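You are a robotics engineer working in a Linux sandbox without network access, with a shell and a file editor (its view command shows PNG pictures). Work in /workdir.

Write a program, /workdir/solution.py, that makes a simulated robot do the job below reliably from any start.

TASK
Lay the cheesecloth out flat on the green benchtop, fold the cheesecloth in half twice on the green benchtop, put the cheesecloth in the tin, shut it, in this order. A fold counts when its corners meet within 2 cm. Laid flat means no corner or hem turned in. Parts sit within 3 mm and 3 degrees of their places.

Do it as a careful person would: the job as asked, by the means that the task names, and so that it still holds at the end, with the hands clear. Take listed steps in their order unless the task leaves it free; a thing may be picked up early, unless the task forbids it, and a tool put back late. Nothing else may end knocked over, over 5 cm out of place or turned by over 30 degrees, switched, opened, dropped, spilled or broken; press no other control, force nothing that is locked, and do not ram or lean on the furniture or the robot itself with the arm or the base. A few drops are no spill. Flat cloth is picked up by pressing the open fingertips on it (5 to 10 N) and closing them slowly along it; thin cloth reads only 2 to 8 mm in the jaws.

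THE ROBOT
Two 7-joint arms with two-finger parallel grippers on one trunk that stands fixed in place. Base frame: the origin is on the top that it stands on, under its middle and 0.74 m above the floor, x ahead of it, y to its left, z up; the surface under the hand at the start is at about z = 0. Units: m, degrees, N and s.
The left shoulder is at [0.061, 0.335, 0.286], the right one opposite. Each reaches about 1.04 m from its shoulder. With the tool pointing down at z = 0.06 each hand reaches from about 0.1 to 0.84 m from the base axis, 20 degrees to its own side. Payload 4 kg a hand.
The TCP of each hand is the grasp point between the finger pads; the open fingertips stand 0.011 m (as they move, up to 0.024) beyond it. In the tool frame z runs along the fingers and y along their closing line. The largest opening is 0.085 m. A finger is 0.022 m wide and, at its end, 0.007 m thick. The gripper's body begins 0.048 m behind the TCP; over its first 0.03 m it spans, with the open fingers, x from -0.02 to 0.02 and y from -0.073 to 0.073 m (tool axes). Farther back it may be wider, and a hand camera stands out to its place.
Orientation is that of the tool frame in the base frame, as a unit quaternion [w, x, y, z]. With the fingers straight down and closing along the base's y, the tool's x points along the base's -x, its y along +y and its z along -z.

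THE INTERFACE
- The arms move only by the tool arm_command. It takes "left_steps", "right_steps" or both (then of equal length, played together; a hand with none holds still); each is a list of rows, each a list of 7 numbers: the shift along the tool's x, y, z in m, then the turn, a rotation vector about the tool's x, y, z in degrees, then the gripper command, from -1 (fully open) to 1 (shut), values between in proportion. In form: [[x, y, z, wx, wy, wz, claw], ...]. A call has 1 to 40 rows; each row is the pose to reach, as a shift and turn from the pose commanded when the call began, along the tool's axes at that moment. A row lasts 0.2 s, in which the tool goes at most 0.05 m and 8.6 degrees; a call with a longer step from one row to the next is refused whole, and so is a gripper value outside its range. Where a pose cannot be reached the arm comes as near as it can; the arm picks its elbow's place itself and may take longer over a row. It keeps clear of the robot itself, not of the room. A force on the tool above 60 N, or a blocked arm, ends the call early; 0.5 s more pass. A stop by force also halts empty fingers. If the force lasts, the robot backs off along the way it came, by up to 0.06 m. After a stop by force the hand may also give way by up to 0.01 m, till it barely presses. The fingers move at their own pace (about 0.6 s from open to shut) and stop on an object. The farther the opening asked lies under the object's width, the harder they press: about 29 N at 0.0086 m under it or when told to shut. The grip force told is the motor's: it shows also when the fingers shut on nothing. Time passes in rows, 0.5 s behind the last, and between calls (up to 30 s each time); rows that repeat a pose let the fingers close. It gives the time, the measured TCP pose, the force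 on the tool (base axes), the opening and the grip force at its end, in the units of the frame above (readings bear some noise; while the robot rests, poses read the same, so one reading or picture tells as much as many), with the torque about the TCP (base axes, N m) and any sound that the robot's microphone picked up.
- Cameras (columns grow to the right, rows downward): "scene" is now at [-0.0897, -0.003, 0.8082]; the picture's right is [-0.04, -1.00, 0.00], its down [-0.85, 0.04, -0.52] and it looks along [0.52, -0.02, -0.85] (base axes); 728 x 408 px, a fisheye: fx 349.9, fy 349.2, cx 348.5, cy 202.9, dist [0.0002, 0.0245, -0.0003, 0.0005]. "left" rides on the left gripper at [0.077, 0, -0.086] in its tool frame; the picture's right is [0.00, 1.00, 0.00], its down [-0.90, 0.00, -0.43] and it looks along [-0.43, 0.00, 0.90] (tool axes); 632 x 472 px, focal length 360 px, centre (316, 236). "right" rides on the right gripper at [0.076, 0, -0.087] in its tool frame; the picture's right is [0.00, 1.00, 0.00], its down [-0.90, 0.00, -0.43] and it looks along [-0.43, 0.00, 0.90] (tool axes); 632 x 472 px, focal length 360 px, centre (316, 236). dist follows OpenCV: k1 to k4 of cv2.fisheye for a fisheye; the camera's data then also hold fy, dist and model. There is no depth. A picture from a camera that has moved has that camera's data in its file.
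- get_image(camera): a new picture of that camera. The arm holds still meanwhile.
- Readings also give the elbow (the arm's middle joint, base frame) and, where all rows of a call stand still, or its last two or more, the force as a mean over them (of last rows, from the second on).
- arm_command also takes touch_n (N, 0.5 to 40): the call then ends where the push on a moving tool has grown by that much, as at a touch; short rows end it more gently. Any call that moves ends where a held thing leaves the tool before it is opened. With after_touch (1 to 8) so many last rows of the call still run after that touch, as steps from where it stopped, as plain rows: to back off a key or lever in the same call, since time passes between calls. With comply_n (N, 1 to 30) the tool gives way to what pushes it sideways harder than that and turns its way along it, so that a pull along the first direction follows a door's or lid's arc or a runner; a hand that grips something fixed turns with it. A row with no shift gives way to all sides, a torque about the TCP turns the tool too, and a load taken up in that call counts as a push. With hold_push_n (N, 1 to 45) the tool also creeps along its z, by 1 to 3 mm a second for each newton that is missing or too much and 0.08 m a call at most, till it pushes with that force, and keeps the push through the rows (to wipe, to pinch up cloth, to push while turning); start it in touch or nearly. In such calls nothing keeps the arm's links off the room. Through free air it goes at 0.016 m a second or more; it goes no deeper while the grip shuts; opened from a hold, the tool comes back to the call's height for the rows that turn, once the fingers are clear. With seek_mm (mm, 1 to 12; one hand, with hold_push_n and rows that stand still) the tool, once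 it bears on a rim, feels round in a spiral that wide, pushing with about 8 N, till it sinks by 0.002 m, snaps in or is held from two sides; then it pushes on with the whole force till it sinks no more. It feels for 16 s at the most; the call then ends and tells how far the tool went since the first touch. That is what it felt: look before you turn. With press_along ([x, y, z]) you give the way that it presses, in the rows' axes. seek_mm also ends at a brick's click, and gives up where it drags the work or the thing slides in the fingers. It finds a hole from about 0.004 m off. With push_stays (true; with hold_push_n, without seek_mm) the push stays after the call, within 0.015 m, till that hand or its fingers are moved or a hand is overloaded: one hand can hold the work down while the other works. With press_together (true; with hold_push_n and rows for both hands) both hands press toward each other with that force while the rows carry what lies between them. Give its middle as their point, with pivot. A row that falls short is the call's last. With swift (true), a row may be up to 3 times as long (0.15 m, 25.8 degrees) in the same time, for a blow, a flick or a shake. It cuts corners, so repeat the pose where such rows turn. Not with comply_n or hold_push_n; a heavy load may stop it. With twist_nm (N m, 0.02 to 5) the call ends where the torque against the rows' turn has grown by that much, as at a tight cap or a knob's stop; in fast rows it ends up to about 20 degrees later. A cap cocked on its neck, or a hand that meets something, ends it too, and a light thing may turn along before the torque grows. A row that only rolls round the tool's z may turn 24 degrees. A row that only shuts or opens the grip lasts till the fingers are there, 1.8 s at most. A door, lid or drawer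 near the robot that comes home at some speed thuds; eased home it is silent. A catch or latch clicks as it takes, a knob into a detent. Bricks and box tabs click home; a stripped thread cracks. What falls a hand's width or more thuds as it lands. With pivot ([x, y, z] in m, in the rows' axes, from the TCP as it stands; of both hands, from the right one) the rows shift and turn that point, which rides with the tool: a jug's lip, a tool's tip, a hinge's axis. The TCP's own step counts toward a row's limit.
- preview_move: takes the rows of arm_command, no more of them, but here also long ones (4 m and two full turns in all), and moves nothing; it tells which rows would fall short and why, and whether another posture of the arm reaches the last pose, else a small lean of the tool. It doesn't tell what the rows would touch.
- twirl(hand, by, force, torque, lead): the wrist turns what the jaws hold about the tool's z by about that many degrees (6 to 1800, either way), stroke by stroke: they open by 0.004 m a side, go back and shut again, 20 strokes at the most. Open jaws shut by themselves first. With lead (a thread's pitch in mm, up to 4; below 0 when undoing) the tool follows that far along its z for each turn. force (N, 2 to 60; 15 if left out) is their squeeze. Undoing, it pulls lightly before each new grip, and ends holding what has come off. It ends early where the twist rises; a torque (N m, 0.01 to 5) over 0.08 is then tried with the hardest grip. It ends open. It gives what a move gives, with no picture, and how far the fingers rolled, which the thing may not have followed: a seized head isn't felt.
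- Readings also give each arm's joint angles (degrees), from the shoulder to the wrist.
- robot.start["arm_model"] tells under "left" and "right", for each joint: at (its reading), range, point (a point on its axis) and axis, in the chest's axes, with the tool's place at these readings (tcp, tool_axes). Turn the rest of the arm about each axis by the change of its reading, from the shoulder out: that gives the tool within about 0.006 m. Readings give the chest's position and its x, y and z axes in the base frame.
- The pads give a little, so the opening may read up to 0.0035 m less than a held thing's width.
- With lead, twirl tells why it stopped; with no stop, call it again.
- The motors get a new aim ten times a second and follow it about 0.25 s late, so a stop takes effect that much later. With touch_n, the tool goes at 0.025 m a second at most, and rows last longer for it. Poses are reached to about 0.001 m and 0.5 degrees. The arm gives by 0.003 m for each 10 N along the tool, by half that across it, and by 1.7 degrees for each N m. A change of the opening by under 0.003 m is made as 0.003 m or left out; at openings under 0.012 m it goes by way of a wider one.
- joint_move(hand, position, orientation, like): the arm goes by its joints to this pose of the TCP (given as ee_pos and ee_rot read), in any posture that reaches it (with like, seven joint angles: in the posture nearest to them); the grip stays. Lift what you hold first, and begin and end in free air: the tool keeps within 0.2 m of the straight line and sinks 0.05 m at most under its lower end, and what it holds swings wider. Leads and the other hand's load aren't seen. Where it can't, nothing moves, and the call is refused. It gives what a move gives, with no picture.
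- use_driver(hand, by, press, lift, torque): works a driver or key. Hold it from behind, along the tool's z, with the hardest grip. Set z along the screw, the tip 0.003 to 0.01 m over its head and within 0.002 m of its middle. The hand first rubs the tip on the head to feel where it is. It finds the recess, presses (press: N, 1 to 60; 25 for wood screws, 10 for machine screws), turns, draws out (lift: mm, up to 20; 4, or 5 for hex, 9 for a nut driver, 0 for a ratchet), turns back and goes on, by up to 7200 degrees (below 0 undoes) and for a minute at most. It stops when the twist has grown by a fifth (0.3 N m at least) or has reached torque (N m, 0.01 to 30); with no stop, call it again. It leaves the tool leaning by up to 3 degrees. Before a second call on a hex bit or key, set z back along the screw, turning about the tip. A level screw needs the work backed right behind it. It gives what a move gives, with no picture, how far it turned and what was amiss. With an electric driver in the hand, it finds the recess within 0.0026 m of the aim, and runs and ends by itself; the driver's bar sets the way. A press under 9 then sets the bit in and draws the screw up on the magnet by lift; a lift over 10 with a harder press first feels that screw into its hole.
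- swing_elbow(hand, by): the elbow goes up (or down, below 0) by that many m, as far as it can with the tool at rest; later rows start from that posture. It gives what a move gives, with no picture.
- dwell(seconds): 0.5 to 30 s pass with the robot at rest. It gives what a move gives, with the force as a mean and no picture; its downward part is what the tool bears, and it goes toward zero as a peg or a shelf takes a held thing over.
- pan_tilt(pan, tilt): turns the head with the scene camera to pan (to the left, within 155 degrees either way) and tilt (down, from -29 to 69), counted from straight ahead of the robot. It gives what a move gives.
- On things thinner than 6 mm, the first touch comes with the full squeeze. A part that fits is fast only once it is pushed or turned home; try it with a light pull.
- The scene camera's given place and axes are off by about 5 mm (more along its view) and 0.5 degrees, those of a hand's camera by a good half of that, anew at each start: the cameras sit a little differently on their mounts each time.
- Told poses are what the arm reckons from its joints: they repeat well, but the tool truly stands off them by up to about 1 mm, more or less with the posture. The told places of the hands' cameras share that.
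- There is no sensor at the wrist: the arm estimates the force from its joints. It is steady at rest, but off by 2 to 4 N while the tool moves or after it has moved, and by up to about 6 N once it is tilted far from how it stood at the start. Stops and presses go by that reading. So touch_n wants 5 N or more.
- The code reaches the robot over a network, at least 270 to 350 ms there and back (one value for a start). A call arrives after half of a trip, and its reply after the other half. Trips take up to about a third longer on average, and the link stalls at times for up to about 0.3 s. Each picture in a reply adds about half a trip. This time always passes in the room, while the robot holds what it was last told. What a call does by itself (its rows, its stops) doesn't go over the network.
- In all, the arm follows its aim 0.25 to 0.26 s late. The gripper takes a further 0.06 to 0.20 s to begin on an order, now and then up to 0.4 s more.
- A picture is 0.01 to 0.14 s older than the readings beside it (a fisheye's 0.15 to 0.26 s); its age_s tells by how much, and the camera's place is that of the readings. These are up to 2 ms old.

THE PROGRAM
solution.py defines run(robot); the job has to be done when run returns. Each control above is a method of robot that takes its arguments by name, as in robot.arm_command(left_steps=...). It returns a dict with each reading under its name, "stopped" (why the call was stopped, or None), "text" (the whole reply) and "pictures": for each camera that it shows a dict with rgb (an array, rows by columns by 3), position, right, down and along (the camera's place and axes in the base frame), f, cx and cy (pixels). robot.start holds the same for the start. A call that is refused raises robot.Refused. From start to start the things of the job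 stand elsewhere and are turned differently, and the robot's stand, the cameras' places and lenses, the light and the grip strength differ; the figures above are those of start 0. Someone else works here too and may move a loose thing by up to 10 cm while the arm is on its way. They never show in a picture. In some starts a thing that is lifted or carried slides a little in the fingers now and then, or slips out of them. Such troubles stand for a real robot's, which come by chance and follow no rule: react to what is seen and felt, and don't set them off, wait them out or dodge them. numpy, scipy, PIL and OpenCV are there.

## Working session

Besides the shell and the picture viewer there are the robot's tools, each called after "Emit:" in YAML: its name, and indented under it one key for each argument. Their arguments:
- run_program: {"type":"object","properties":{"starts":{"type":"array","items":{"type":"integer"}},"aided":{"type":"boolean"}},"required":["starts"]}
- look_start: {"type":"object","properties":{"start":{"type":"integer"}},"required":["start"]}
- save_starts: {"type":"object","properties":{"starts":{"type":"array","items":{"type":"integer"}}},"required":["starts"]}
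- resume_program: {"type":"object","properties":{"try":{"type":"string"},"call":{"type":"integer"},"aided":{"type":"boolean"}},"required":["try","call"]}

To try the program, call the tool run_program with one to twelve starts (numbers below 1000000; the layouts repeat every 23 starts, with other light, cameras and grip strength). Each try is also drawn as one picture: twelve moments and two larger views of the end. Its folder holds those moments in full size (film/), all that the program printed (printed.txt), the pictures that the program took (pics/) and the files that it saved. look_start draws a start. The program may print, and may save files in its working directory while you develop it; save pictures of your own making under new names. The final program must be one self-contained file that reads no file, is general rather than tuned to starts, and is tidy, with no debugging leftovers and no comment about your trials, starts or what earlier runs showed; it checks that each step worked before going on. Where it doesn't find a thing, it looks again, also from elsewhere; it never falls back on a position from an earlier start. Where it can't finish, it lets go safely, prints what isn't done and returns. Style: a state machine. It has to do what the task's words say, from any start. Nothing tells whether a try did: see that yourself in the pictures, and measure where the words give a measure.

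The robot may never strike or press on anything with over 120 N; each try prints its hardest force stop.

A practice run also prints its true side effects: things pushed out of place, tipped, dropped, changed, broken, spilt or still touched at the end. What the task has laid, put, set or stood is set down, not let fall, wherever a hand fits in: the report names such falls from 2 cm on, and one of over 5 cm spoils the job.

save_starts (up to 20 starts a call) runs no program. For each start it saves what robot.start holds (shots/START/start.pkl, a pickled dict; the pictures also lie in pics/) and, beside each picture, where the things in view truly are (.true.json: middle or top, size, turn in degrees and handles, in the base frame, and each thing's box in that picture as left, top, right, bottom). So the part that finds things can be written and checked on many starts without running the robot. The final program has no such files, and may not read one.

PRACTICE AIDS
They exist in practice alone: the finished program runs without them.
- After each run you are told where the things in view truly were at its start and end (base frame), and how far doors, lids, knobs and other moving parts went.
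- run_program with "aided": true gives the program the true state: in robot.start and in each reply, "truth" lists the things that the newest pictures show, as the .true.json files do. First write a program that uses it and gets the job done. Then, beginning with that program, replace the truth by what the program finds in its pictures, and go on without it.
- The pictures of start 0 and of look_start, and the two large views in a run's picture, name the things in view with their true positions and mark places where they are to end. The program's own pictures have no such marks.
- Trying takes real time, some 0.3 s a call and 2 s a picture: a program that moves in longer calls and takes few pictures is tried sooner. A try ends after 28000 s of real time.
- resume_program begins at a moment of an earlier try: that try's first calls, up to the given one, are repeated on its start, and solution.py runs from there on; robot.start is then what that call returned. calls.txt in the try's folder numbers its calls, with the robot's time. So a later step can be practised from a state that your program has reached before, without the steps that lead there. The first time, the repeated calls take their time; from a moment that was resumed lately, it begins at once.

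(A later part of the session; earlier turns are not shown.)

```bash
cd /workdir; cat src/4_job.py
```

```text
# ---------------------------------------------------------------- the job

FLAT, HALF = (0.338, 0.368), (0.16, 0.192)
EMPTY = 0.0006
STEPS = ("lay the cloth flat", "fold it once", "fold it again", "put it in the tin", "shut the tin")


class Job:
    """The state machine: each state is a method that returns the next one, or None at the end."""

    VISITS = {"survey": 14, "make_room": 10, "inspect": 120, "spread": 50, "unfold": 8, "iron": 30, "fold_once": 12,
              "fold_again": 14, "brush": 10, "stow": 8, "check_tin": 16, "take_out": 6, "bring_lid": 16, "shut": 10,
              "check_lid": 10, "finish": 2}

    def __init__(self, robot):
        self.robot = robot
        self.arms = Arms(robot)
        self.eyes = Eyes(robot, self.arms)
        self.dice = np.random.default_rng(0)
        self.visits = Counter()
        self.done = 0
        self.folds = []
        self.place = self.cloth = self.corners = self.expected = self.open_corner = None
        self.flaws, self.ironings = [], 0
        self.last_held, self.held_a_hem = None, False
        self.best_area, self.stalls = 0.0, 0

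    def run(self):
        state = self.survey
        while state:
            name = state.__name__
            self.visits[name] += 1
            try:
                if self.visits[name] > self.VISITS[name]:
                    raise Stuck(f"'{name}' was tried too often")
                state = state()
            except (Setback, self.robot.Refused) as trouble:
                print(f"{name}: {trouble}")
                self.let_go()
                state = self.after(trouble)
            except Stuck as trouble:
                self.let_go()
                print(f"Stopped, as {trouble}. Not done: {', '.join(STEPS[self.done:])}.")
                return

    def after(self, trouble):
        """The state that looks at things anew after a setback."""
        if isinstance(trouble, Lost) or (self.place is None and self.done < 4):
            return self.survey
        return self.bring_lid if self.done >= 4 else self.inspect

    # ------------------------------------------------------------ states

    def survey(self):
        eyes = self.eyes
        eyes.survey()
        if self.done >= 4:
            return self.bring_lid
        self.place, self.cloth = None, eyes.search_cloth()
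        if eyes.hand is None:
            eyes.calibrate()
        eyes.tin, _ = eyes.measure(eyes.tin, False, eyes.hand)
        return self.make_room

    def make_room(self):
        """Choose where to spread the cloth, and move the lid aside if it lies there."""
        eyes = self.eyes
        heap = [bounding_rectangle(self.cloth.outline)] if self.cloth else []
        for place in workplaces(eyes)[::2]:
            free = clearance(place.outline(), eyes.lid.outline()) > LID_ROOM
            move = None if free else lid_move(eyes, [square(place.centre, place.yaw, CLOTH + 2 * LID_ROOM), *heap])
            if free or move:
                if move:
                    self.move_lid(*move, heap)
                self.place = place
                self.expected = (self.cloth.centre, place.yaw) if self.cloth else None
                return self.inspect
        raise Stuck("there is no room to lay the cloth flat")

    def inspect(self):
        """Look at the cloth and choose the step that its shape calls for."""
        cloth = self.cloth = self.look_at_cloth()
        if cloth is None:
            return self.check_tin
        shapes = ((FLAT, FLAT, self.fold_once), (FLAT, HALF, self.fold_again), (HALF, HALF, self.stow))
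        for count, (long_side, short_side, state) in enumerate(shapes[:len(self.folds) + 1]):
            self.corners = cloth.shaped(long_side, short_side)
            if self.corners is None or depth_inside(self.eyes.bench, self.corners).min() < 0:
                continue
            self.folds = self.folds[:count]
            self.flaws = cloth.flaws(self.corners)
            if count == 2 and len(cloth.creases(0.006)) > 700:
                if self.ironings < 2:
                    return self.brush
            elif not self.flaws:
                self.done, self.best_area = count + 1, 0.0
                return state
            elif self.ironings < 2:
                return self.iron
        packet = len(self.folds) == 2 and cloth.area < 0.4 * CLOTH ** 2
        self.open_corner = sum(self.folds) if packet else None
        self.folds, self.done = [], 0
        return self.unfold if packet else self.spread

    def unfold(self):
        """A packet that has turned out badly is opened by the top one of its loose corners."""
        tip = max(self.cloth.tips(), key=lambda tip: tip.xy @ self.open_corner)
        options = [(pinch.cost, hand, pinch) for hand in HANDS for pinch in tip_pinches(hand, tip, 0, True)
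                   if pinch.cost < 1 and fingers_fit(pinch, self.eyes)]
        if not options:
            return self.spread
        self.expected, self.last_held = (self.place.centre, self.place.yaw), None
        self.pull_out(*min(options, key=lambda option: option[0])[1:])
        return self.inspect

    def spread(self):
        """Hang the cloth up by two tips and lay it down; tips that were hidden come out that way.

        Chance has the more say in the choice of tips the longer the cloth has not come out any wider.
        """
        self.stalls = 0 if self.cloth.area > self.best_area + 0.008 else self.stalls + 1
        self.best_area, self.ironings = max(self.best_area, self.cloth.area), 0
        layered = 0.36 < self.cloth.area / CLOTH ** 2 < 0.62

        def was_held(tip):
            return self.last_held is not None and np.linalg.norm(self.last_held - tip.xy, axis=1).min() < 0.07

        def bias(start, end):
            known = (-1.0 if self.held_a_hem else 1.5) if was_held(start) and was_held(end) else 0.0
            return known + 0.1 * min(self.stalls, 4) * self.dice.standard_normal()

        def top_only(tip):
            if was_held(tip):
                return layered and self.held_a_hem
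            return layered and self.stalls > 0 and 65 < tip.opening < 130 and self.dice.random() < 0.7

        grip = best_hem_grip(self.cloth, self.place, self.eyes, bias, top_only)
        self.expected, self.last_held, self.held_a_hem = (self.place.centre, self.place.yaw), None, False
        if grip is None or self.stalls % 6 == 5:
            self.pull_out(*self.single_pinch())
        else:
            self.pinch(grip[0])
            self.lay(grip[1])
        return self.inspect

    def iron(self):
        """Stroke turned corners and hems outward."""
        self.ironings += 1
        for edge, outward in self.flaws:
            options = [(stroke.cost + length(edge - SHOULDER[hand][:2]), hand, stroke) for hand in HANDS
                       for stroke in strokes_at(hand, edge, outward, 0.072) if stroke.cost < 1 and fingers_fit(stroke, self.eyes)]
            if options:
                _, hand, stroke = min(options, key=lambda option: option[0])
                self.approach({hand: stroke.pose.but(xy=stroke.anchor, gap=0.0)})
                self.stroke({hand: stroke})
        return self.inspect

    def fold_once(self):
        return self.fold(first_fold(self.corners, direction(self.place.yaw), self.eyes)[1], FIRST)

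    def fold_again(self):
        return self.fold(second_fold(self.corners, self.folds[0], self.eyes)[1], SECOND)

    def brush(self):
        """One hand pins the closed corner of the packet, and the other wipes the top layer taut from there."""
        self.ironings += 1
        arms, plan = self.arms, plan_wiping(self.corners, *self.folds, self.eyes)
        if plan is None:
            return self.inspect
        pinning, pin, wiping, wipes = plan
        arms.travel({wiping: rest_pose(wiping)})
        arms.travel({pinning: pin.but(z=0.04), wiping: wipes[0][1].but(z=0.07)})
        legs = [Leg({pinning: pin}, 0.012)]
        for start, end in wipes:
            legs += [{wiping: start.but(z=0.045)}, Leg({wiping: start}, 0.015), Leg({wiping: end}, 0.008), {wiping: end.but(z=0.045)}]
        arms.move(*legs, {pinning: pin.but(z=0.05)})
        return self.inspect

    def stow(self):
        """Hang the packet up by its loose corners and draw it down into the tin."""
        cost, hand, pinch, path, way = plan_stowing(self.corners, sum(self.folds), self.eyes)
        if cost == math.inf:
            return self.start_over()
        self.pinch({hand: pinch})
        held, inward = self.arms.pose[hand].but(lean=(0.0, 0.0)), direction(pinch.inward)
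        self.carry(Leg({hand: held.shifted(0.04 * inward, z=path[0].z / 2)}, 0.02),
                   Leg({hand: eased(hand, held.shifted(0.1 * inward, z=path[0].z), False)[1]}, 0.02),
                   Leg({hand: path[0]}, 0.025, arc=True), Leg({hand: path[0]}, rows=3))
        self.carry(*(Leg({hand: pose}, 0.015) for pose in path[1:]))
        self.unpinch(hand, pinch, way)
        return self.check_tin

    def check_tin(self):
        """See whether the folded cloth lies inside the tin."""
        eyes = self.eyes
        eyes.tin, view = eyes.measure(eyes.tin, False, eyes.hand)
        self.cloth = find_cloth_in_tin(view, eyes.tin)
        if self.cloth is None:
            self.expected = None
            return self.inspect
        if len(self.folds) == 2 and self.cloth.shaped(HALF, HALF) is not None:
            self.done = 4
            return self.bring_lid
        return self.take_out

    def take_out(self):
        """The cloth lies in the tin, but not folded: back onto the benchtop with it."""
        self.folds, self.done, self.best_area = [], 0, 0.0
        hand, tin = self.eyes.hand, self.eyes.tin
        spots = square(tin.centre, tin.yaw, 0.12)
        anchor = min([*spots, *(spots + np.roll(spots, 1, axis=0)) / 2, tin.centre], key=lambda spot: length(spot - self.cloth.centre))
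        self.expected = self.place.centre, self.place.yaw
        self.pull_out(hand, min(pinches_at(hand, anchor, tin.yaw, TOP_LAYER), key=lambda pinch: pinch.cost))
        return self.inspect

    def bring_lid(self):
        """Get the lid onto the benchtop within reach of the hand at the tin."""
        eyes = self.eyes
        on_tin = clearance(eyes.lid.outline(), eyes.tin.outline()) < 0.005
        effort = max(lid_grip(eyes.hand, eyes.lid, self.seat())[0], viewpoint(eyes.hand, eyes.lid.centre, LID_PLATE + 0.42, eyes.lid.yaw, 90.0)[0])
        if not on_tin and effort < 0.5 + 0.05 * self.visits["bring_lid"]:
            return self.shut
        move = lid_move(eyes, [], eyes.hand)
        if move is None:
            raise Stuck("the lid is out of reach")
        self.move_lid(*move, [])
        return self.check_tin if on_tin else self.bring_lid

    def shut(self):
        """Measure the tin and the lid with the same camera, and lower the one into the other."""
        eyes, hand = self.eyes, self.eyes.hand
        eyes.tin, _ = eyes.measure(eyes.tin, False, hand)
        eyes.lid, _ = eyes.measure(eyes.lid, True, hand)
        if lid_grip(hand, eyes.lid, self.seat())[0] > 1.5:
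            return self.bring_lid
        self.carry_lid(hand, self.seat(), TIN_RIM + 0.01)
        return self.check_lid

    def check_lid(self):
        """See whether the lid sits level, low and square in the tin."""
        eyes, seat = self.eyes, self.seat()
        lid = eyes.lid = eyes.measure(eyes.lid, True, eyes.hand)[0]
        if (length(lid.centre - seat.centre) > 0.008 or abs(wrap(lid.yaw - seat.yaw, 90)) > 3
                or lid.z > seat.z + 0.0035 or lid.tilt() > 1.2):
            raise Setback("the lid does not sit in the tin")
        self.done = 5
        return self.finish

    def finish(self):
        with suppress(Setback):
            self.arms.travel({hand: rest_pose(hand) for hand in HANDS})
        print("Done: the cloth is folded twice and lies in the shut tin.")

    # ------------------------------------------------------------ handling the cloth

    def look_at_cloth(self):
        """The cloth as a hand camera sees it from above, or None where it is not on the benchtop."""
        eyes, cloth = self.eyes, None
        for attempt in range(4):
            if self.expected is None:
                cloth = eyes.search_cloth()
                if cloth is None:
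                    return None
                self.expected = cloth.centre, self.place.yaw
            centre, yaw = self.expected
            height = (0.6, 0.5, 0.42)[len(self.folds)] if attempt == 0 else 0.62
            view = eyes.look_down(centre, height, yaw, 180.0)
            if eyes.boxes_moved(view):
                raise Lost("the tin or the lid has moved")
            cloth = eyes.cloth_in(view, centre, 0.36, 0.001)
            if cloth and (cloth.whole or attempt >= 2):
                return cloth
            if cloth:
                a, b, c, _ = bounding_rectangle(cloth.outline)
                self.expected = (a + c) / 2, heading(min(b - a, c - b, key=length))
            else:
                self.expected = None
        return cloth

    def approach(self, poses):
        """Bring these hands over their poses, and the other one out of the way."""
        idle = {hand: rest_pose(hand) for hand in HANDS if hand not in poses}
        self.arms.travel({**idle, **{hand: pose.but(z=0.065) for hand, pose in poses.items()}})

    def pinch(self, pinches):
        """Press the open fingers on the cloth, close them along it, and make sure that they hold it."""
        arms = self.arms
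        grip = min((pinch.grip for pinch in pinches.values()), key=lambda grip: grip.push)
        self.approach({hand: pinch.pose for hand, pinch in pinches.items()})
        arms.move({hand: pinch.pose.but(z=0.001 if grip.rock else 0.006) for hand, pinch in pinches.items()}, touch=14)
        if max(arms.pose[hand].z for hand in pinches) > 0.035:
            raise Setback("the fingers met something above the cloth")
        arms.send([arms.all(pinches)] * (5 if grip.rock else 4), hold_push_n=grip.push)
        arms.send([{hand: pinch.closing(arms.pose[hand], share) for hand, pinch in pinches.items()}
                   for share in (*np.linspace(0, 1, 9 if grip.rock else 5)[1:], 1.0)], hold_push_n=grip.push)
        arms.move(Leg({hand: arms.pose[hand].but(z=arms.pose[hand].z + 0.02, lean=pinch.untilted() if grip.rock else arms.pose[hand].lean)
                       for hand, pinch in pinches.items()}, 0.01 if grip.rock else 0.04), within=1.0)
        if min(map(arms.opening, pinches)) < EMPTY:
            raise Setback("the fingers closed on nothing")

    def carry(self, *legs):
        """Move with a load, which must stay in the fingers."""
        hands = {hand for leg in legs for hand in leg.poses}
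        if not self.arms.move(*legs, watch=True) or min(map(self.arms.opening, hands)) < EMPTY:
            raise Setback("the load slipped out of the fingers")

    def release(self, hands, sweep, slide=0.0, height=0.04):
        """Open the fingers, sliding meanwhile, and sweep on to tip the pleat that they held outward."""
        opened = {hand: pose.shifted(slide) for hand, pose in self.arms.all(hands, gap=max(0.03, 2 * length(slide))).items()}
        swept = {hand: pose.shifted(sweep) for hand, pose in opened.items()}
        self.arms.move(Leg(opened, rows=3), Leg(swept, 0.008), {hand: pose.but(z=height) for hand, pose in swept.items()})

    def unpinch(self, hand, pinch, outward):
        """Undo a pinch: the inner finger pins the cloth while the outer one draws the pleat out."""
        pose, gap = self.arms.pose[hand], pinch.grip.bite
        self.open_along({hand: replace(pinch, pose=pose.shifted(outward * gap / 2, gap=gap), anchor=pose.xy)})
        self.arms.lift([hand], 0.07)

    def smooth_hem(self, holds, outward):
        """Iron the pleats out of the hem that the hands have just let go of at these poses."""
        strokes = {}
        for hand, pose in holds.items():
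            options = strokes_at(hand, pose.xy + (BITE + 0.004) * outward, heading(outward), STROKE.bite)
            stroke = min(options, key=lambda option: abs(option.pose.yaw - pose.yaw))
            if abs(stroke.pose.yaw - pose.yaw) < 45 and stroke.cost < 1 and fingers_fit(stroke, self.eyes):
                strokes[hand] = stroke
        if strokes:
            self.stroke(strokes)

    def stroke(self, strokes):
        """Press the shut fingers on the cloth and open them so that only the outer one moves."""
        shut = {hand: stroke.pose.but(xy=stroke.anchor, gap=0.0) for hand, stroke in strokes.items()}
        self.arms.move(Leg({hand: pose.but(z=0.04) for hand, pose in shut.items()}, rows=3),
                       Leg({hand: pose.but(z=0.007 + 0.002 * len(self.folds) ** 2) for hand, pose in shut.items()}, 0.015))
        self.open_along(strokes)
        self.arms.lift(strokes, 0.04)

    def open_along(self, strokes):
        arms = self.arms
        arms.send([arms.all(strokes)] * 4, hold_push_n=STROKE.push)
        arms.send([{hand: arms.pose[hand].shifted((stroke.pose.xy - stroke.anchor) * share, gap=stroke.pose.gap * share,
                                                  z=arms.pose[hand].z - retreat(stroke.pose.gap * share))
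                    for hand, stroke in strokes.items()} for share in (*np.linspace(0.125, 1, 8), 1.0)], hold_push_n=STROKE.push)

    def lay(self, yaws):
        """Hang the cloth up, draw it taut between the hands, and lay it down away from the robot."""
        arms, place = self.arms, self.place

        def poses(span, stage):
            return {hand: place.holding(hand, span, yaws[hand], stage)[1] for hand in HANDS}

        def held_span():
            return length(arms.pose["left"].xy - arms.pose["right"].xy)

        top = place.stages()[0]
        room = min(clearance(place.outline(), box.outline()) for box in (self.eyes.tin, self.eyes.lid))
        widest = next((span for span in np.arange(min(WIDEST_HOLD, CLOTH + 2 * room - 0.06), CLOTH, -0.02)
                       if all(place.holding(hand, span, yaws[hand], top)[0] < 0.8 for hand in HANDS)), CLOTH)
        self.carry(Leg(arms.all(z=0.1), 0.025))
        if held_span() < NARROWEST_HOLD:
            apart = unit(arms.pose["left"].xy - arms.pose["right"].xy) * (NARROWEST_HOLD - held_span()) / 2
            if not arms.move(Leg({hand: arms.pose[hand].shifted(SIDE[hand] * apart) for hand in HANDS}, 0.004), touch=8):
                self.open_and_rise(["right"], 0.04, 0.03)
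                arms.travel({"right": rest_pose("right")})
                return self.trail("left")
        self.carry(Leg(poses(np.clip(held_span() - 0.008, NARROWEST_HOLD, widest), top), 0.03))
        span = widest if arms.move(Leg(poses(widest, top), 0.004), touch=6) else held_span() - 0.006
        a_hem = span < CLOTH - 0.005
        self.carry(*(Leg(poses(span, stage), 0.025 if stage[0] else 0.01)
                     for stage in place.stages(HEM_DROP if a_hem else DIAGONAL_DROP)))
        holds = arms.all()
        self.last_held = np.array([pose.xy for pose in holds.values()])
        self.release(HANDS, 0.02 * direction(place.yaw))
        if a_hem:
            self.smooth_hem(holds, direction(place.yaw))

    def single_pinch(self):
        """A hand and a good tip for it alone, or else the middle of the cloth."""
        options = [(pinch.cost - tip.merit + 0.2 * self.dice.standard_normal(), hand, pinch) for tip in self.cloth.tips()
                   for hand in HANDS for pinch in tip_pinches(hand, tip, 0, self.stalls % 2 == 1)]
        options += [(pinch.cost + 2, hand, pinch) for hand in HANDS for inward in (0, 90)
                    for pinch in pinches_at(hand, self.cloth.centre, inward, TOP_LAYER)]
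        options = [option for option in options if option[2].cost < 1.2 and fingers_fit(option[2], self.eyes)]
        if not options:
            raise Stuck("the cloth is out of reach")
        return min(options, key=lambda option: option[0])[1:]

    def pull_out(self, hand, pinch):
        """Hang the cloth up by one point and trail it slantwise over the workplace."""
        self.pinch({hand: pinch})
        self.trail(hand)

    def trail(self, hand):
        middle = easiest_yaw(hand, self.place.centre)
        yaw = float(np.clip(self.arms.pose[hand].yaw, middle - 90, middle + 90))
        path = [eased(hand, Pose(self.place.point(ahead, SIDE[hand] * left), z, yaw, 0.0), z < 0.1)[1]
                for ahead, left, z in ((-0.13, -0.15, 0.40), (0.0, 0.0, 0.2), (0.1, 0.13, 0.04), (0.12, 0.15, 0.008))]
        self.carry(Leg({hand: eased(hand, self.arms.pose[hand].but(z=0.3, lean=(0.0, 0.0)), False)[1]}, 0.03),
                   Leg({hand: path[0]}, 0.03, arc=True), *(Leg({hand: pose}, 0.025) for pose in path[1:]))
        self.release([hand], 0.02 * direction(self.place.yaw))

    def fold(self, fold, style):
        """Pinch a hem and carry it over, so high that the cloth hangs and drags nothing along."""
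        if fold.cost == math.inf:
            return self.start_over()
        self.pinch(fold.pinches)
        self.folds.append(fold.across)
        self.expected, self.ironings = (fold.outline.mean(axis=0), heading(fold.across)), 0
        self.last_held, self.held_a_hem = fold.outline[2:], len(self.folds) == 1
        starts = self.arms.all(fold.pinches)
        self.carry(*(Leg({hand: between(starts[hand], top, share).but(z=z) for hand, top in fold.tops.items()}, 0.02)
                     for share, z in ((0.35, 0.48 * style.height), (1.0, style.height))),
                   *(Leg({hand: between(fold.tops[hand], goal, share).but(z=z + 0.0002 * length(goal.lean))
                          for hand, goal in fold.goals.items()}, step)
                     for share, z, step in ((0.6, 0.48 * style.height, 0.02), (0.94, style.rest + 0.012, 0.02), (1.0, style.rest, 0.007))))
        self.release(list(fold.pinches), style.sweep * fold.across, style.slide * fold.across)
        return self.inspect

    def start_over(self):
        self.folds, self.done = [], 0
        return self.spread

    # ------------------------------------------------------------ handling the lid

    def seat(self):
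        """The lid as it lies in the shut tin."""
        return replace(self.eyes.tin, size=LID, z=TIN_RIM + LID_PLATE - LID_PLUG, slope=(0.0, 0.0))

    def move_lid(self, hand, spot, obstacles):
        """Put the lid on a free spot, carrying it no higher than the things on the way demand."""
        eyes = self.eyes
        eyes.lid, _ = eyes.measure(eyes.lid, True, hand)
        _, start, end = lid_grip(hand, eyes.lid, spot)
        free = all(clearance(outline, other) > 0.005 for _, outline in lid_way(hand, eyes.lid, start, end)
                   for other in (eyes.tin.outline(), *obstacles))
        self.carry_lid(hand, spot, 0.015 if free else 0.075)

    def carry_lid(self, hand, goal, height):
        """Take the lid by its knob, carry it with its underside at that height, and set it down at the goal."""
        arms, eyes = self.arms, self.eyes
        _, start, end = lid_grip(hand, eyes.lid, goal)
        arms.travel({hand: start.but(z=start.z + 0.042)})
        if not arms.move({hand: start}, touch=14):
            raise Setback("the fingers met something at the knob")
        arms.move(Leg({hand: start.but(gap=KNOB + 0.01)}), Leg({hand: start.but(gap=0.0)}, rows=2))
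        if abs(arms.opening(hand) - KNOB) > 0.004:
            raise Setback("the knob is not between the fingers")
        start, end = start.but(gap=0.0), end.but(gap=0.0)
        above = max(end.z - goal.z + LID_PLATE + height, start.z + 0.012)
        try:
            self.carry(Leg({hand: start.but(z=above)}, 0.015),
                       *(Leg({hand: pose.but(z=above)}, 0.025) for pose, _ in lid_way(hand, eyes.lid, start, end)[1:]),
                       Leg({hand: end.but(z=min(above, end.z + 0.014))}, 0.015, rows=3))
        except Setback:
            eyes.lid = replace(eyes.lid, centre=arms.pose[hand].xy, yaw=eyes.lid.yaw + arms.pose[hand].yaw - start.yaw)
            raise
        eyes.lid = goal
        arms.move(Leg({hand: end.but(z=end.z - 0.001)}, 0.003), touch=20)
        self.open_and_rise([hand], 0.075, 0.1)

    # ------------------------------------------------------------ letting go

    def open_and_rise(self, hands, gap, by):
        self.arms.move(Leg(self.arms.all(hands, gap=gap), rows=2), within=1.0)
        self.arms.lift(hands, by)

    def let_go(self):
        """Lower whatever the hands hold until it rests, open them and lift them clear."""
        arms = self.arms
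        try:
            for hand in HANDS:
                if arms.gap[hand] == 0 and arms.opening(hand) > EMPTY and arms.pose[hand].z > 0.015:
                    arms.move({hand: arms.pose[hand].but(z=min(arms.pose[hand].z, 0.12))}, within=1.0)
                    arms.move({hand: arms.pose[hand].but(z=0.012)}, touch=14, within=1.0)
            for hand in HANDS:
                if arms.pose[hand].z < 0.13 or arms.gap[hand] == 0:
                    self.open_and_rise([hand], max(arms.gap[hand], arms.opening(hand) + 0.03), max(0.0, 0.13 - arms.pose[hand].z))
        except (Setback, self.robot.Refused) as trouble:
            print(f"letting go: {trouble}")


def run(robot):
    Job(robot).run()
```

```bash
cd /workdir; cat dev/9_dev.py; echo ------; cat dev/variant.py; echo ------; cat dev/build.sh; echo -----; cat dev/kk.py; echo ----; cat dev/k.py; ls dev; ls runs | tail -30
```

```text
# ================================================================ development only
import os, time, traceback, json, pickle
_log = open("log.txt", "w")
def say(*a): print(*a, file=_log, flush=True)
def _r(a, n=3): return np.round(np.asarray(a, float), n).tolist()
def claim(name):
    for i in range(1000):
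        try: os.mkdir('/tmp/claim_%s_%d' % (name, i)); return i
        except FileExistsError: pass
class Spy:
    def __init__(s, robot): s.r = robot; s.start = robot.start; s.Refused = robot.Refused; s.truth = {}; s.t = 0; s.n = 0; s.keep(robot.start)
    def keep(s, r):
        s.t = r.get("t", s.t)
        for a in r.get("truth", []) or []:
            old = s.truth.get(a["name"])
            if old and a["name"] == "tin" and length(np.subtract(old["centre"], a["centre"])) > 0.0025: say("  TINMOVED", old["centre"], a["centre"])
            s.truth[a["name"]] = a
    def __getattr__(s, name):
        def call(**k):
            try: r = getattr(s.r, name)(**k)
            except s.Refused as e: say("    REFUSED", name, k.get("hand"), e); raise
            s.keep(r); s.n += 1
            if name == "arm_command":
                hs = [h for h in HANDS if h + "_steps" in k]
                say("    #%d t=%.1f rows=%d" % (s.n, r["t"], len(k[hs[0] + "_steps"])), {a: b for a, b in k.items() if "steps" not in a} or "", (r["stopped"] or "")[:70],
                    *[(h[0], _r(r[h + "_ee_pos"]), _r(r[h + "_force"], 0), r[h + "_opening"], [round(r[h + "_joint angles"][q]) for q in (0, 1, 2)]) for h in hs], *[l[:200] for l in r["text"].split("\n") if "out of reach" in l or "short" in l])
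            else: say("    #%d" % s.n, name, {a: _r(b) if isinstance(b, list) else b for a, b in k.items()})
            return r
        return call
def cloth_truth():
    c = SPY.truth.get("cheesecloth")
    return c and {k: c.get(k) for k in ("own_corners", "lies_open", "top_z")}
def wrap_method(cls, name, before=None, after=None):
    old = getattr(cls, name)
    def new(self, *a, **k):
        if before: before(self, *a, **k)
        r = old(self, *a, **k)
        if after: after(self, r, *a, **k)
        return r
    new.__name__ = name; setattr(cls, name, new)
_shots = [0]
def draw_cloth(cloth, tag, marks=()):
    im = np.exp(np.dstack([cloth.seen.light + cloth.seen.not_red - cloth.seen.not_blue, cloth.seen.light + cloth.seen.not_red + 0.27, cloth.seen.light])) * 90
    im = np.ascontiguousarray(np.uint8(np.clip(im * cloth.seen.valid[..., None], 0, 255))); g = cloth.grid
    pt = lambda p: tuple(map(int, g.cells(p)))
    for t in cloth.tips()[:8]: cv2.circle(im, pt(t.xy), int(4 + 8 * max(0, t.merit)), (0, 255, 255), 1)
    c = cloth_truth()
    for p in (c["own_corners"] if c else []): cv2.drawMarker(im, pt(p[:2]), (0, 0, 255), cv2.MARKER_CROSS, 9, 1)
    for h, p in marks:
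        d = direction(p.inward) * p.pose.gap / 2; cv2.line(im, pt(p.pose.xy - d), pt(p.pose.xy + d), (255, 0, 0) if h == "left" else (255, 255, 0), 3)
    im = np.ascontiguousarray(im[::-1, ::-1].transpose(1, 0, 2)); k = (len(im) - 560) // 2
    cv2.imwrite("v%02d_%s.png" % (_shots[0], tag), im[k:-k, k:-k] if k > 0 else im)
def describe(cloth):
    try:
        q = cloth.corners()
        say("  SHAPE area %.4f whole %s sides %s blunt %s wavy %.4f creases %d corners %s" % (cloth.area, cloth.whole, _r([length(b - a) for a, b in sides(q)], 4), _r(cloth.blunting(q)), cloth.waviness(q), len(cloth.creases(0.006)), _r(q)))
    except Exception as e: say("  SHAPE area %.4f" % cloth.area, e)
    say("  TRUE", json.dumps(cloth_truth()))
def after_look(job, cloth):
    _shots[0] += 1
    if cloth:
        describe(cloth); draw_cloth(cloth, "cloth")
        pickle.dump(dict(outline=cloth.outline, truth=cloth_truth(), bench=job.eyes.bench, tin=vars(job.eyes.tin), lid=vars(job.eyes.lid), place=vars(job.place), folds=job.folds,
                         origin=cloth.grid.origin, step=cloth.grid.step, values=np.float16(cloth.seen.values), valid=cloth.seen.valid), open("c%02d.pkl" % _shots[0], "wb"))
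def after_measure(eyes, r, box, is_lid, hand):
    b = r[0]; t = SPY.truth.get("blue tin lid" if is_lid else "tin")
    say("  BOX", "lid" if is_lid else "tin", hand, _r(b.centre, 4), "z %.4f tilt %.2f" % (b.z, b.tilt()), t and ("err", _r((b.centre - t["centre"][:2]) * 1000, 1), round(wrap(b.yaw - t["yaw"], 90), 2), "true", t["centre"], t.get("tilt")))
def after_tin(job, r):
    _shots[0] += 1
    if job.cloth: describe(job.cloth); draw_cloth(job.cloth, "tin")
for _n in Job.VISITS: wrap_method(Job, _n, before=lambda job, _n=_n: say("STATE", _n, "t=%.1f" % SPY.t, "real=%.0f" % (time.time() - T0)))
wrap_method(Job, "look_at_cloth", after=after_look)
wrap_method(Job, "check_tin", after=after_tin)
wrap_method(Job, "pinch", before=lambda job, p, *a: (draw_cloth(job.cloth, "cloth", p.items()), say("  PINCH", [(h, _r(x.anchor), round(x.inward), round(x.pose.yaw), _r(x.pose.lean, 0), round(x.cost, 2), x.grip is TOP_LAYER) for h, x in p.items()])))
wrap_method(Job, "release", before=lambda job, *a, **k: say("  HELD", json.dumps(cloth_truth())))
wrap_method(Job, "make_room", after=lambda job, r: say("  PLACE", job.place, "bench", _r(job.eyes.bench), "mount", {h: _r(m, 4) for h, m in job.eyes.mount.items()}, "lid", job.eyes.lid, SPY.truth.get("green benchtop")))
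wrap_method(Eyes, "measure", after=after_measure)
_print = print
def print(*a, **k):
    if "file" not in k: say("PRINT", *a)
    else: _print(*a, **k)
def run(robot):
    global SPY, T0
    SPY, T0 = Spy(robot), time.time()
    exec(open("/workdir/dev/variant.py").read(), globals())
    try: globals().get("experiment", lambda r: Job(r).run())(SPY)
    except Exception: say("CRASH", traceback.format_exc())
    say("END t=%.1f real=%.0f" % (SPY.t, time.time() - T0), json.dumps(cloth_truth()), SPY.truth.get("blue tin lid"), SPY.truth.get("tin"))
def setup(robot, run):
    """A job as it stood in that earlier try, from its log."""
    text = open("/workdir/runs/%s/log.txt" % run).read(); line = [l for l in text.split("\n") if "PLACE" in l][-1]
    job = Job(robot); e = job.eyes; array = np.array
    job.place = eval(re.search(r"Workplace\(.*?run_up=[\d.]+\)", line).group(0)); e.bench = np.array(eval(re.search(r"bench (\[\[.*?\]\])", line).group(1)))
    e.mount = {h: np.array(m) for h, m in eval(re.search(r"mount (\{.*?\})", line).group(1)).items()}; e.hand = list(e.mount)[0]
    e.lid = eval(re.search(r"lid (Box\(.*?slope=.*?\)\))", line).group(1))
    t = [a for a in json.load(open("/workdir/shots/%d/pics/000_scene.true.json" % (int(run.split("start")[1]) % 23)))["things"] if a["name"] == "tin"][0]
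    e.tin = Box(np.array(t["centre"][:2]), t["yaw"], TIN, TIN_RIM); job.expected = job.place.centre, job.place.yaw
    return job
def _vary(name, **choices):
    """Before each visit of that state, set these globals to the next of their choices."""
    count = [0]
    def before(job, *a):
        k = _k + count[0]; count[0] += 1; kw = {}
        for key, values in choices.items():
            kw[key] = values[k % len(values)]; k //= len(values)
        flat = {}
        for key, value in kw.items(): flat.update(value if isinstance(value, dict) else {key: value})
        for key, value in flat.items():
            if key in globals(): globals()[key] = value
            else:
                o = {"fold_once": FIRST, "fold_again": SECOND, "stow": CORNERS}[name]
                setattr(o.grip if key in Grip.__annotations__ and name != "stow" else o, key, value)
        say("  VARY", name, flat)
    wrap_method(Job, name, before=before)
def stop_at(*names, real=900):
    def before(job, *a, _n=None):
        if _n in names or time.time() - T0 > real: raise Stuck("enough")
    for n in Job.VISITS: wrap_method(Job, n, before=lambda job, _n=n: before(job, _n=_n))
wrap_method(Job, "release", after=lambda job, *a, **k: say("  RELEASED", json.dumps(cloth_truth())))
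wrap_method(Job, "pinch", after=lambda job, r, p, *a: say("  OPENING", *["%.1f" % (1000 * job.arms.opening(h)) for h in p]))
def close_up(job, corner, inward, tag, z=0.0):
    """A close picture of a corner, for the checks."""
    with suppress(Setback):
        view = job.eyes.look_down(corner + 0.008 * inward, 0.21 + z, heading(inward), 45.0)
        pickle.dump(dict(rgb=view.lens["rgb"], lens={k: v for k, v in view.lens.items() if k != "rgb"}, position=view.position, axes=view.axes, bench=view.bench_colour, corner=corner, corners=job.corners, inward=inward, folds=job.folds, tag=tag, truth=cloth_truth()), open("k%03d.pkl" % SPY.n, "wb"))
        say("  CLOSE", SPY.n, tag, json.dumps(cloth_truth()))
------
def _K():
    c = np.array(cloth_truth()["own_corners"]); D = c[:, None] - c[None]; return "K%d/%d" % (1000 * np.linalg.norm(D, axis=2).max(), 1000 * np.linalg.norm(D[..., :2], axis=2).max())
def hang(job, bite, shake=False):
    arms = job.arms; loose = sum(job.folds); corners = job.corners
    corner = min(corners, key=lambda q: q @ loose); inward = heading(corners.mean(axis=0) - corner); way = -direction(inward)
    grip = replace(CORNERS, bite=bite); drop = 0.2475 - bite; anchor = corner - bite * way
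    options = []
    for hand in HANDS:
        for pinch in pinches_at(hand, anchor, inward, grip):
            run = drop + 0.06
            path = [eased(hand, Pose(anchor - (back - 0.08) * way, z + 0.004, pinch.pose.yaw, 0.0), z < 0.1) for back, z in touchdown(drop, run)]
            options.append((total([pinch.cost] + [c for c, _ in path]), hand, pinch, [p for _, p in path]))
    cost, hand, pinch, path = min(options, key=lambda o: o[0]); say("  NOTE hang", bite, cost, _K())
    job.pinch({hand: pinch}); held = arms.pose[hand]
    job.carry(Leg({hand: held.shifted(-0.04 * way, z=path[0].z / 2)}, 0.02), Leg({hand: path[0]}, 0.02), Leg({hand: path[0]}, rows=5)); say("  NOTE hanging", _K(), cloth_truth())
    job.carry(*(Leg({hand: p}, 0.02) for p in path[1:])); say("  NOTE down", _K())
    job.unpinch(hand, pinch, way); say("  NOTE released", _K())
    job.expected = anchor + 0.08 * way - (0.124 - bite) * way, heading(job.folds[1])
def experiment(robot):
    run = "087_start20"; d = pickle.load(open(sorted(f for f in __import__("glob").glob("/workdir/runs/%s/c*.pkl" % run) if len(pickle.load(open(f, "rb"))["folds"]) == 2)[0], "rb"))
    job = setup(robot, run); job.folds = d["folds"]; job.expected = d["outline"].mean(axis=0), heading(job.folds[1])
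    for k in range(3):
        job.cloth = job.look_at_cloth(); job.corners = bounding_rectangle(job.cloth.outline)
        if k < 2: hang(job, (0.04, 0.04)[k])
------
#!/bin/bash
cd /workdir; if [ "$1" = final ]; then cat src/[1-4]_*.py > solution.py; else cat src/[1-4]_*.py dev/9_dev.py > solution.py; fi; python3 -m py_compile solution.py && wc -l solution.py
-----
import glob,re,json,sys,numpy as np
for d in sorted(glob.glob('/workdir/runs/%s_start*'%sys.argv[1]), key=lambda s:int(s.split('start')[-1])):
    out=[]
    for l in open(d+'/log.txt'):
        if l.startswith('STATE'): st=l.split()[1]
        if l.startswith('  OPENING') and st in('fold_once','fold_again','stow'): out.append({'fold_once':'F1','fold_again':'F2','stow':'ST'}[st]+'['+','.join(l.split()[1:])+']')
        if l.startswith('  CLOSE') or (l.startswith('  RELEASED') and st=='fold_once'):
            if '{"own' not in l: out.append(l.split()[2]); continue
            c=np.array(json.loads(l[l.index('{"own'):])['own_corners']); D=c[:,None]-c[None]; d3=np.linalg.norm(D,axis=2); d2=np.linalg.norm(D[...,:2],axis=2)
            if st=='fold_once' or l.split()[2].startswith('f1'): out.append('%d/%d'%(1000*np.sort(d3,axis=1)[:,1].max(),1000*np.sort(d2,axis=1)[:,1].max()))
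            else: out.append('%s %d/%d'%(l.split()[2],1000*d3.max(),1000*d2.max()))
        if l.startswith('PRINT') or l.startswith('CRASH') or 'TINMOVED' in l: out.append('<'+l.strip()[:48].replace('PRINT ','').replace('Stopped, as ','').split('. Not')[0]+'>')
        if l.startswith('END'): out.append(' '.join(l.split()[1:3]))
    print(d.split('start')[-1],*out)
----
import pickle,glob,sys,numpy as np,cv2,math
exec(open('/workdir/src/1_base.py').read()); exec(open('/workdir/src/2_see.py').read())
def load(f):
    d=pickle.load(open(f,'rb')); v=View({**d['lens'],'rgb':d['rgb']},d['bench'],np.zeros((0,4)),True); v.position,v.axes=d['position'],d['axes']; d['view']=v
    t=np.array(d['truth']['own_corners']); n=2 if d['tag'].startswith('f1') else 4
    d['t']=t[np.argsort(np.linalg.norm(t[:,:2]-d['corner'],axis=1))[:n]]; D=d['t'][:,None]-d['t'][None]
    d['K3'],d['K2']=1000*np.linalg.norm(D,axis=2).max(),1000*np.linalg.norm(D[...,:2],axis=2).max(); d['name']=f.split('runs/')[1].replace('_start','/').replace('.pkl','')
    return d
def frame(d,step=0.0004,lo=-0.03,hi=0.075):
    a=direction(heading(d['inward'])-45); b=leftward(a); s=np.arange(lo,hi,step)
    return d['corner']+s[None,:,None]*a+s[:,None,None]*b,(lambda p:((p-d['corner'])@a-lo,(p-d['corner'])@b-lo))
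def files(runs,tags): 
    out=[]
    for r in runs.split(','):
        for f in sorted(glob.glob('/workdir/runs/%s_start*/k*.pkl'%r)):
            d=load(f)
            if d['tag'] in tags.split(','): out.append(d)
    return out
def sheet(ims,n,name='/tmp/m.png'):
    while len(ims)%n: ims.append(ims[0]*0)
    cv2.imwrite(name,np.vstack([np.hstack(ims[i:i+n]) for i in range(0,len(ims),n)]))
if __name__=='__main__':
    ims=[]; a,b=map(int,sys.argv[3].split(':'))
    for d in sorted(files(sys.argv[1],sys.argv[2]),key=lambda d:-d['K3'])[a:b]:
        step=0.0004; P,loc=frame(d,step); v=d['view']; z=0.005 if d['tag'][:2]=='f1' else 0.009
        w=v.pixels(P,z).astype(np.float32); im=cv2.remap(np.ascontiguousarray(d['rgb'][...,::-1]),w,None,cv2.INTER_CUBIC).astype(np.float32)
        m=np.percentile(im[130:,130:].reshape(-1,3),70,axis=0); im=np.uint8(np.clip((im/m-0.55)*400,0,255)).copy()
        for p in d['t']:
            q=v.on_plane(v.pixels(p[None,:2],p[2]),z)[0]; x,y=loc(q); cv2.circle(im,(int(x/step),int(y/step)),2,(0,0,255),-1); cv2.putText(im,'%d'%round(1000*p[2]),(int(x/step)-16,int(y/step)-3),0,.35,(0,0,255),1)
        cv2.putText(im,'%s %s K%d/%d'%(d['name'][4:],d['tag'],d['K3'],d['K2']),(3,14),0,.45,(0,255,255),1); ims.append(im)
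    sheet(ims,6)
9_dev.py
a.sh
a6.py
act.py
all.py
build.sh
cam.py
close.py
crop.py
e1.py
e10.py
e11.py
e12.py
e13.py
e14.py
e15.py
e2.py
e3.py
e4.py
e5.py
e6.py
e7.py
e8.py
e9.py
f1.py
f2.py
fd.py
g2.py
k.py
kk.py
lab.py
lab2.py
lays.py
ld.py
miss.py
mont.py
off.py
peeks.py
pick.py
pics.py
pk.py
pz.py
r.sh
s.sh
seq.py
spr.py
st.py
sum.py
t1.py
t2.py
t3.py
t4.py
t5.py
t6.py
tr.py
variant.py
variant_087.py
vs.py
w.py
x1.py
xlib.py
ylib.py
086_start8
086_start9
087_start1
087_start12
087_start13
087_start14
087_start15
087_start16
087_start17
087_start18
087_start19
087_start20
087_start21
087_start22
088_start23
088_start24
088_start27
088_start29
088_start295
088_start34
088_start36
088_start37
088_start39
088_start43
088_start44
088_start45
089_start20
090_start20
091_start20
092_start20
```

```bash
cd /workdir; cat dev/variant_087.py; python3 dev/kk.py 087; python3 dev/kk.py 088; grep -h CLOSE runs/08[78]_start*/log.txt | awk '{print $3}' | sort | uniq -c
```

```text
stop_at(real=1700)
_k = claim("v087"); _n = Counter()
def _true(): return np.array(cloth_truth()["own_corners"])
def _stroke_at(job, edge, outward, reach, tilt=-1.5, free=False):
    options = [(s.cost + length(edge - SHOULDER[h][:2]), h, s) for h in HANDS for s in pinches_at(h, edge - reach * direction(outward), outward + 180, replace(STROKE, bite=reach, tilt=tilt)) if s.cost < 1 and (free or fingers_fit(s, job.eyes))]
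    if options:
        _, hand, s = min(options, key=lambda o: o[0]); job.approach({hand: s.pose.but(xy=s.anchor, gap=0.0)}); job.stroke({hand: s}); job.arms.lift([hand], 0.03)
_inspect = Job.inspect
def inspect(job):
    cloth = job.cloth = job.look_at_cloth()
    if cloth is not None and job.folds and job.ironings == 0 and _n["fresh"] != job.visits["fold_once"] * 100 + job.visits["fold_again"]:
        _n["fresh"] = job.visits["fold_once"] * 100 + job.visits["fold_again"]
        job.corners = cloth.shaped(FLAT if len(job.folds) == 1 else (0.16, 0.2), (0.16, 0.2))
        if job.corners is not None and len(job.folds) == 1:
            u = job.folds[0]; ends = sorted(job.corners, key=lambda q: q @ u)[2:]
            for c in ends:
                inward = unit(-u + unit(np.mean(ends, axis=0) - c)); close_up(job, c, inward, "f1")
                t = _true(); t = t[np.argsort(np.linalg.norm(t[:, :2] - c, axis=1))[:2]]
                if length(t[0] - t[1]) > 0.014:
                    say("  NOTE f1stroke"); _stroke_at(job, c + 0.02 * inward + 0.014 * u, heading(u), 0.055); close_up(job, c, inward, "f1s")
        elif job.corners is not None:
            v, u = job.folds; c = max(job.corners, key=lambda q: q @ (u + v)); inward = -unit(u + v); close_up(job, c, inward, "f2")
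            _n["f2"] += 1; kind = (_k + _n["f2"]) % 2
            say("  NOTE f2stroke", ("diag", "along")[kind])
            if kind == 0: _stroke_at(job, c, heading(-inward), 0.06, 0.0)
            else: _stroke_at(job, c - 0.02 * v, heading(u), 0.06, 0.0)
            close_up(job, c, inward, "f2s%d" % kind)
        cloth = job.cloth = job.look_at_cloth()
    old, job.look_at_cloth = job.look_at_cloth, lambda: cloth
    try: return _inspect(job)
    finally: del job.look_at_cloth
Job.inspect = inspect
def unpinch(job, hand, way):
    arms = job.arms; _n["st"] += 1; kind = (_k // 2 + _n["st"]) % 2; say("  NOTE unpinch", ("press", "light")[kind]); say("  HELD", json.dumps(cloth_truth()))
    pose = arms.pose[hand]; gap = CORNERS.bite
    if kind == 0:
        job.open_along({hand: Pinch(pose.shifted(way * gap / 2, gap=gap), pose.xy, 0, 0, STROKE)}); arms.lift([hand], 0.07)
    else:
        arms.move(Leg({hand: pose.shifted(way * gap / 2, gap=gap, z=0.011 - retreat(gap))}, rows=8)); arms.lift([hand], 0.07)
    c = pose.xy + gap * way; job.corners = None
    close_up(job, c, -way, "t%d" % kind)
    _stroke_at(job, c - 0.006 * way, heading(way), 0.06, 0.0, True)
    close_up(job, c, -way, "ts%d" % kind)
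Job.unpinch = unpinch
def bring_lid(job): return job.take_out()
Job.bring_lid = bring_lid
1 F1[1.6,2.1] 4/4 4/4 4/4 F2[6.4] f2 18/9 f2s1 21/10 ST[5.3] t0 25/8 ts0 25/12 <spread: the fingers closed on nothing> <enough> t=762.9 real=1777
12 <spread: the load slipped out of the finger> <spread: the load slipped out of the finger> F1[2.5,2.1] 25/25 25/25 26/26 26/26 26/26 F2[3.2] f2 33/31 f2s1 31/28 <enough> t=698.6 real=1733
13 F1[2.0,1.5] 27/24 27/24 27/24 20/12 F2[6.8] f2 22/7 f2s0 16/11 ST[4.8] t0 20/19 ts0 25/25 F1[3.2,1.5] 35/33 35/33 35/33 23/23 F2[8.8] <TINMOVED [0.346, -0.271, 0.023] [0.347, -0.277, > f2 28/28 f2s1 39/39 <enough> t=776.2 real=1777
14 F1[1.6,1.6] 4/4 4/4 4/4 F2[6.1] f2 23/21 f2s0 18/15 ST[16.8] <stow: the load slipped out of the fingers> ST[4.5] t1 49/37 ts1 22/21 F1[1.9,2.4] 22/20 22/20 22/20 11/9 F2[2.4] f2 24/23 f2s1 21/21 <enough> t=720.0 real=1791
15 <make_room: the knob is not between the fin> <spread: the load slipped out of the finger> F1[2.1,2.1] 9/9 9/9 9/9 F2[3.6] f2 78/78 f2s1 79/79 ST[9.7] t0 112/112 ts0 114/114 <spread: the load slipped out of the finger> <spread: the load slipped out of the finger> <enough> t=727.5 real=1772
16 F1[1.5,1.9] 7/7 7/7 7/7 F2[6.3] f2 29/13 f2s0 60/60 F1[1.9,2.2] 16/10 16/10 16/10 13/12 F2[6.7] f2 16/13 f2s1 13/13 ST[4.8] t0 14/7 ts0 17/15 <enough> t=692.6 real=1751
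17 F1[1.6,1.6] 6/6 6/6 6/6 F2[4.0] f2 22/19 f2s0 19/15 ST[4.8] t1 34/14 ts1 22/16 F1[2.4,2.0] 15/10 15/10 14/10 14/10 10/10 F2[4.4] f2 17/12 f2s1 13/12 ST[4.0] t0 23/16 ts0 26/15 <enough> t=734.6 real=1730
18 <spread: the fingers closed on nothing> F1[1.5,1.5] 4/3 4/3 4/3 F2[6.0] f2 11/10 f2s1 14/13 ST[4.8] t1 28/28 ts1 34/34 <spread: the load slipped out of the finger> F1[2.1,2.4] 29/26 29/26 34/34 34/34 34/34 <enough> t=742.9 real=1754
19 F1[1.5,1.9] 9/9 9/9 9/9 F2[3.3] f2 39/39 f2s1 39/39 F1[1.5,1.9] 10/9 10/9 10/9 F2[4.1] f2 102/102 f2s0 114/114 F1[1.5,1.5] 9/9 9/9 9/9 F2[5.6] f2 19/19 f2s1 19/19 ST[5.2] t1 29/28 ts1 34/34 <enough> t=758.5 real=1781
20 F1[1.6,2.1] 7/6 7/6 7/6 F2[3.7] f2 92/92 f2s0 95/95 ST[3.7] t0 198/198 ts0 214/214 <enough> t=599.8 real=1733
21 F1[2.0,2.0] 7/5 7/5 7/5 F2[2.8] F1[1.7,2.0] 31/26 31/26 16/9 16/9 F2[6.7] f2 19/12 f2s0 21/20 ST[3.9] t1 126/126 ts1 129/129 <spread: the load slipped out of the finger> <enough> t=713.1 real=1731
22 F1[2.1,2.1] 4/4 4/4 4/4 F2[6.3] f2 24/11 f2s1 24/13 ST[4.9] t1 37/26 ts1 32/29 <enough> t=725.6 real=1716
23 F1[2.4,2.0] 12/7 F2[4.4] f2 89/89 f2b 23/23 ST[4.4] t0 223/222 <enough> t=265.8 real=704
24 F1[2.0,2.0] 19/19 F2[8.1] F1[0.8,2.0] 16/16 F2[3.1] <enough> t=434.9 real=1294
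27 <make_room: the knob is not between the fin> F1[2.0,1.6] 6/3 F2[3.6] F2[4.4] f2 24/20 <inspect: the left hand fell short of its p> <enough> t=469.0 real=1211
29 F1[1.9,1.9] 22/15 F2[3.1] <enough> t=505.1 real=1226
34 F1[1.9,1.9] 8/8 F2[3.4] F1[1.9,1.9] 5/5 F2[4.2] <enough> t=420.9 real=1158
36 F1[2.0,2.0] 30/29 F2[3.2] F2[4.4] <TINMOVED [0.346, -0.271, 0.023] [0.35, -0.3, 0.0> <enough> t=285.0 real=735
37 F1[1.6,1.6] 5/3 F2[6.5] f2 17/17 <inspect: the right hand fell short of its > ST[3.9] t0 16/15 <enough> t=371.7 real=993
39 F1[1.5,1.5] 6/6 F2[4.9] f2 46/36 <inspect: the right hand fell short of its > ST[4.2] t0 23/19 <enough> t=291.2 real=802
43 F1[2.0,2.0] 7/7 F2[4.1] <spread: the fingers closed on nothing> <spread: the fingers closed on nothing> <enough> t=454.0 real=1234
44 <make_room: the knob is not between the fin> F1[2.1,2.1] 5/3 F2[34.3] F2[12.0] <enough> t=480.7 real=1187
45 F1[1.5,1.5] 8/7 F2[3.3] F2[4.8] <TINMOVED [0.399, 0.313, 0.023] [0.4, 0.319, 0.02> <enough> t=268.8 real=755
295 F1[2.1,2.1] 14/8 F2[4.6] f2 46/40 <inspect: the right hand fell short of its > <enough> t=357.5 real=944
     40 f1
     11 f1s
     23 f2
      1 f2b
      7 f2s0
     11 f2s1
      9 t0
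      6 t1
      6 ts0
      6 ts1
```

```bash
cd /workdir; python3 dev/k.py 087,088 f2 0:24
```

```text
(no output)
```

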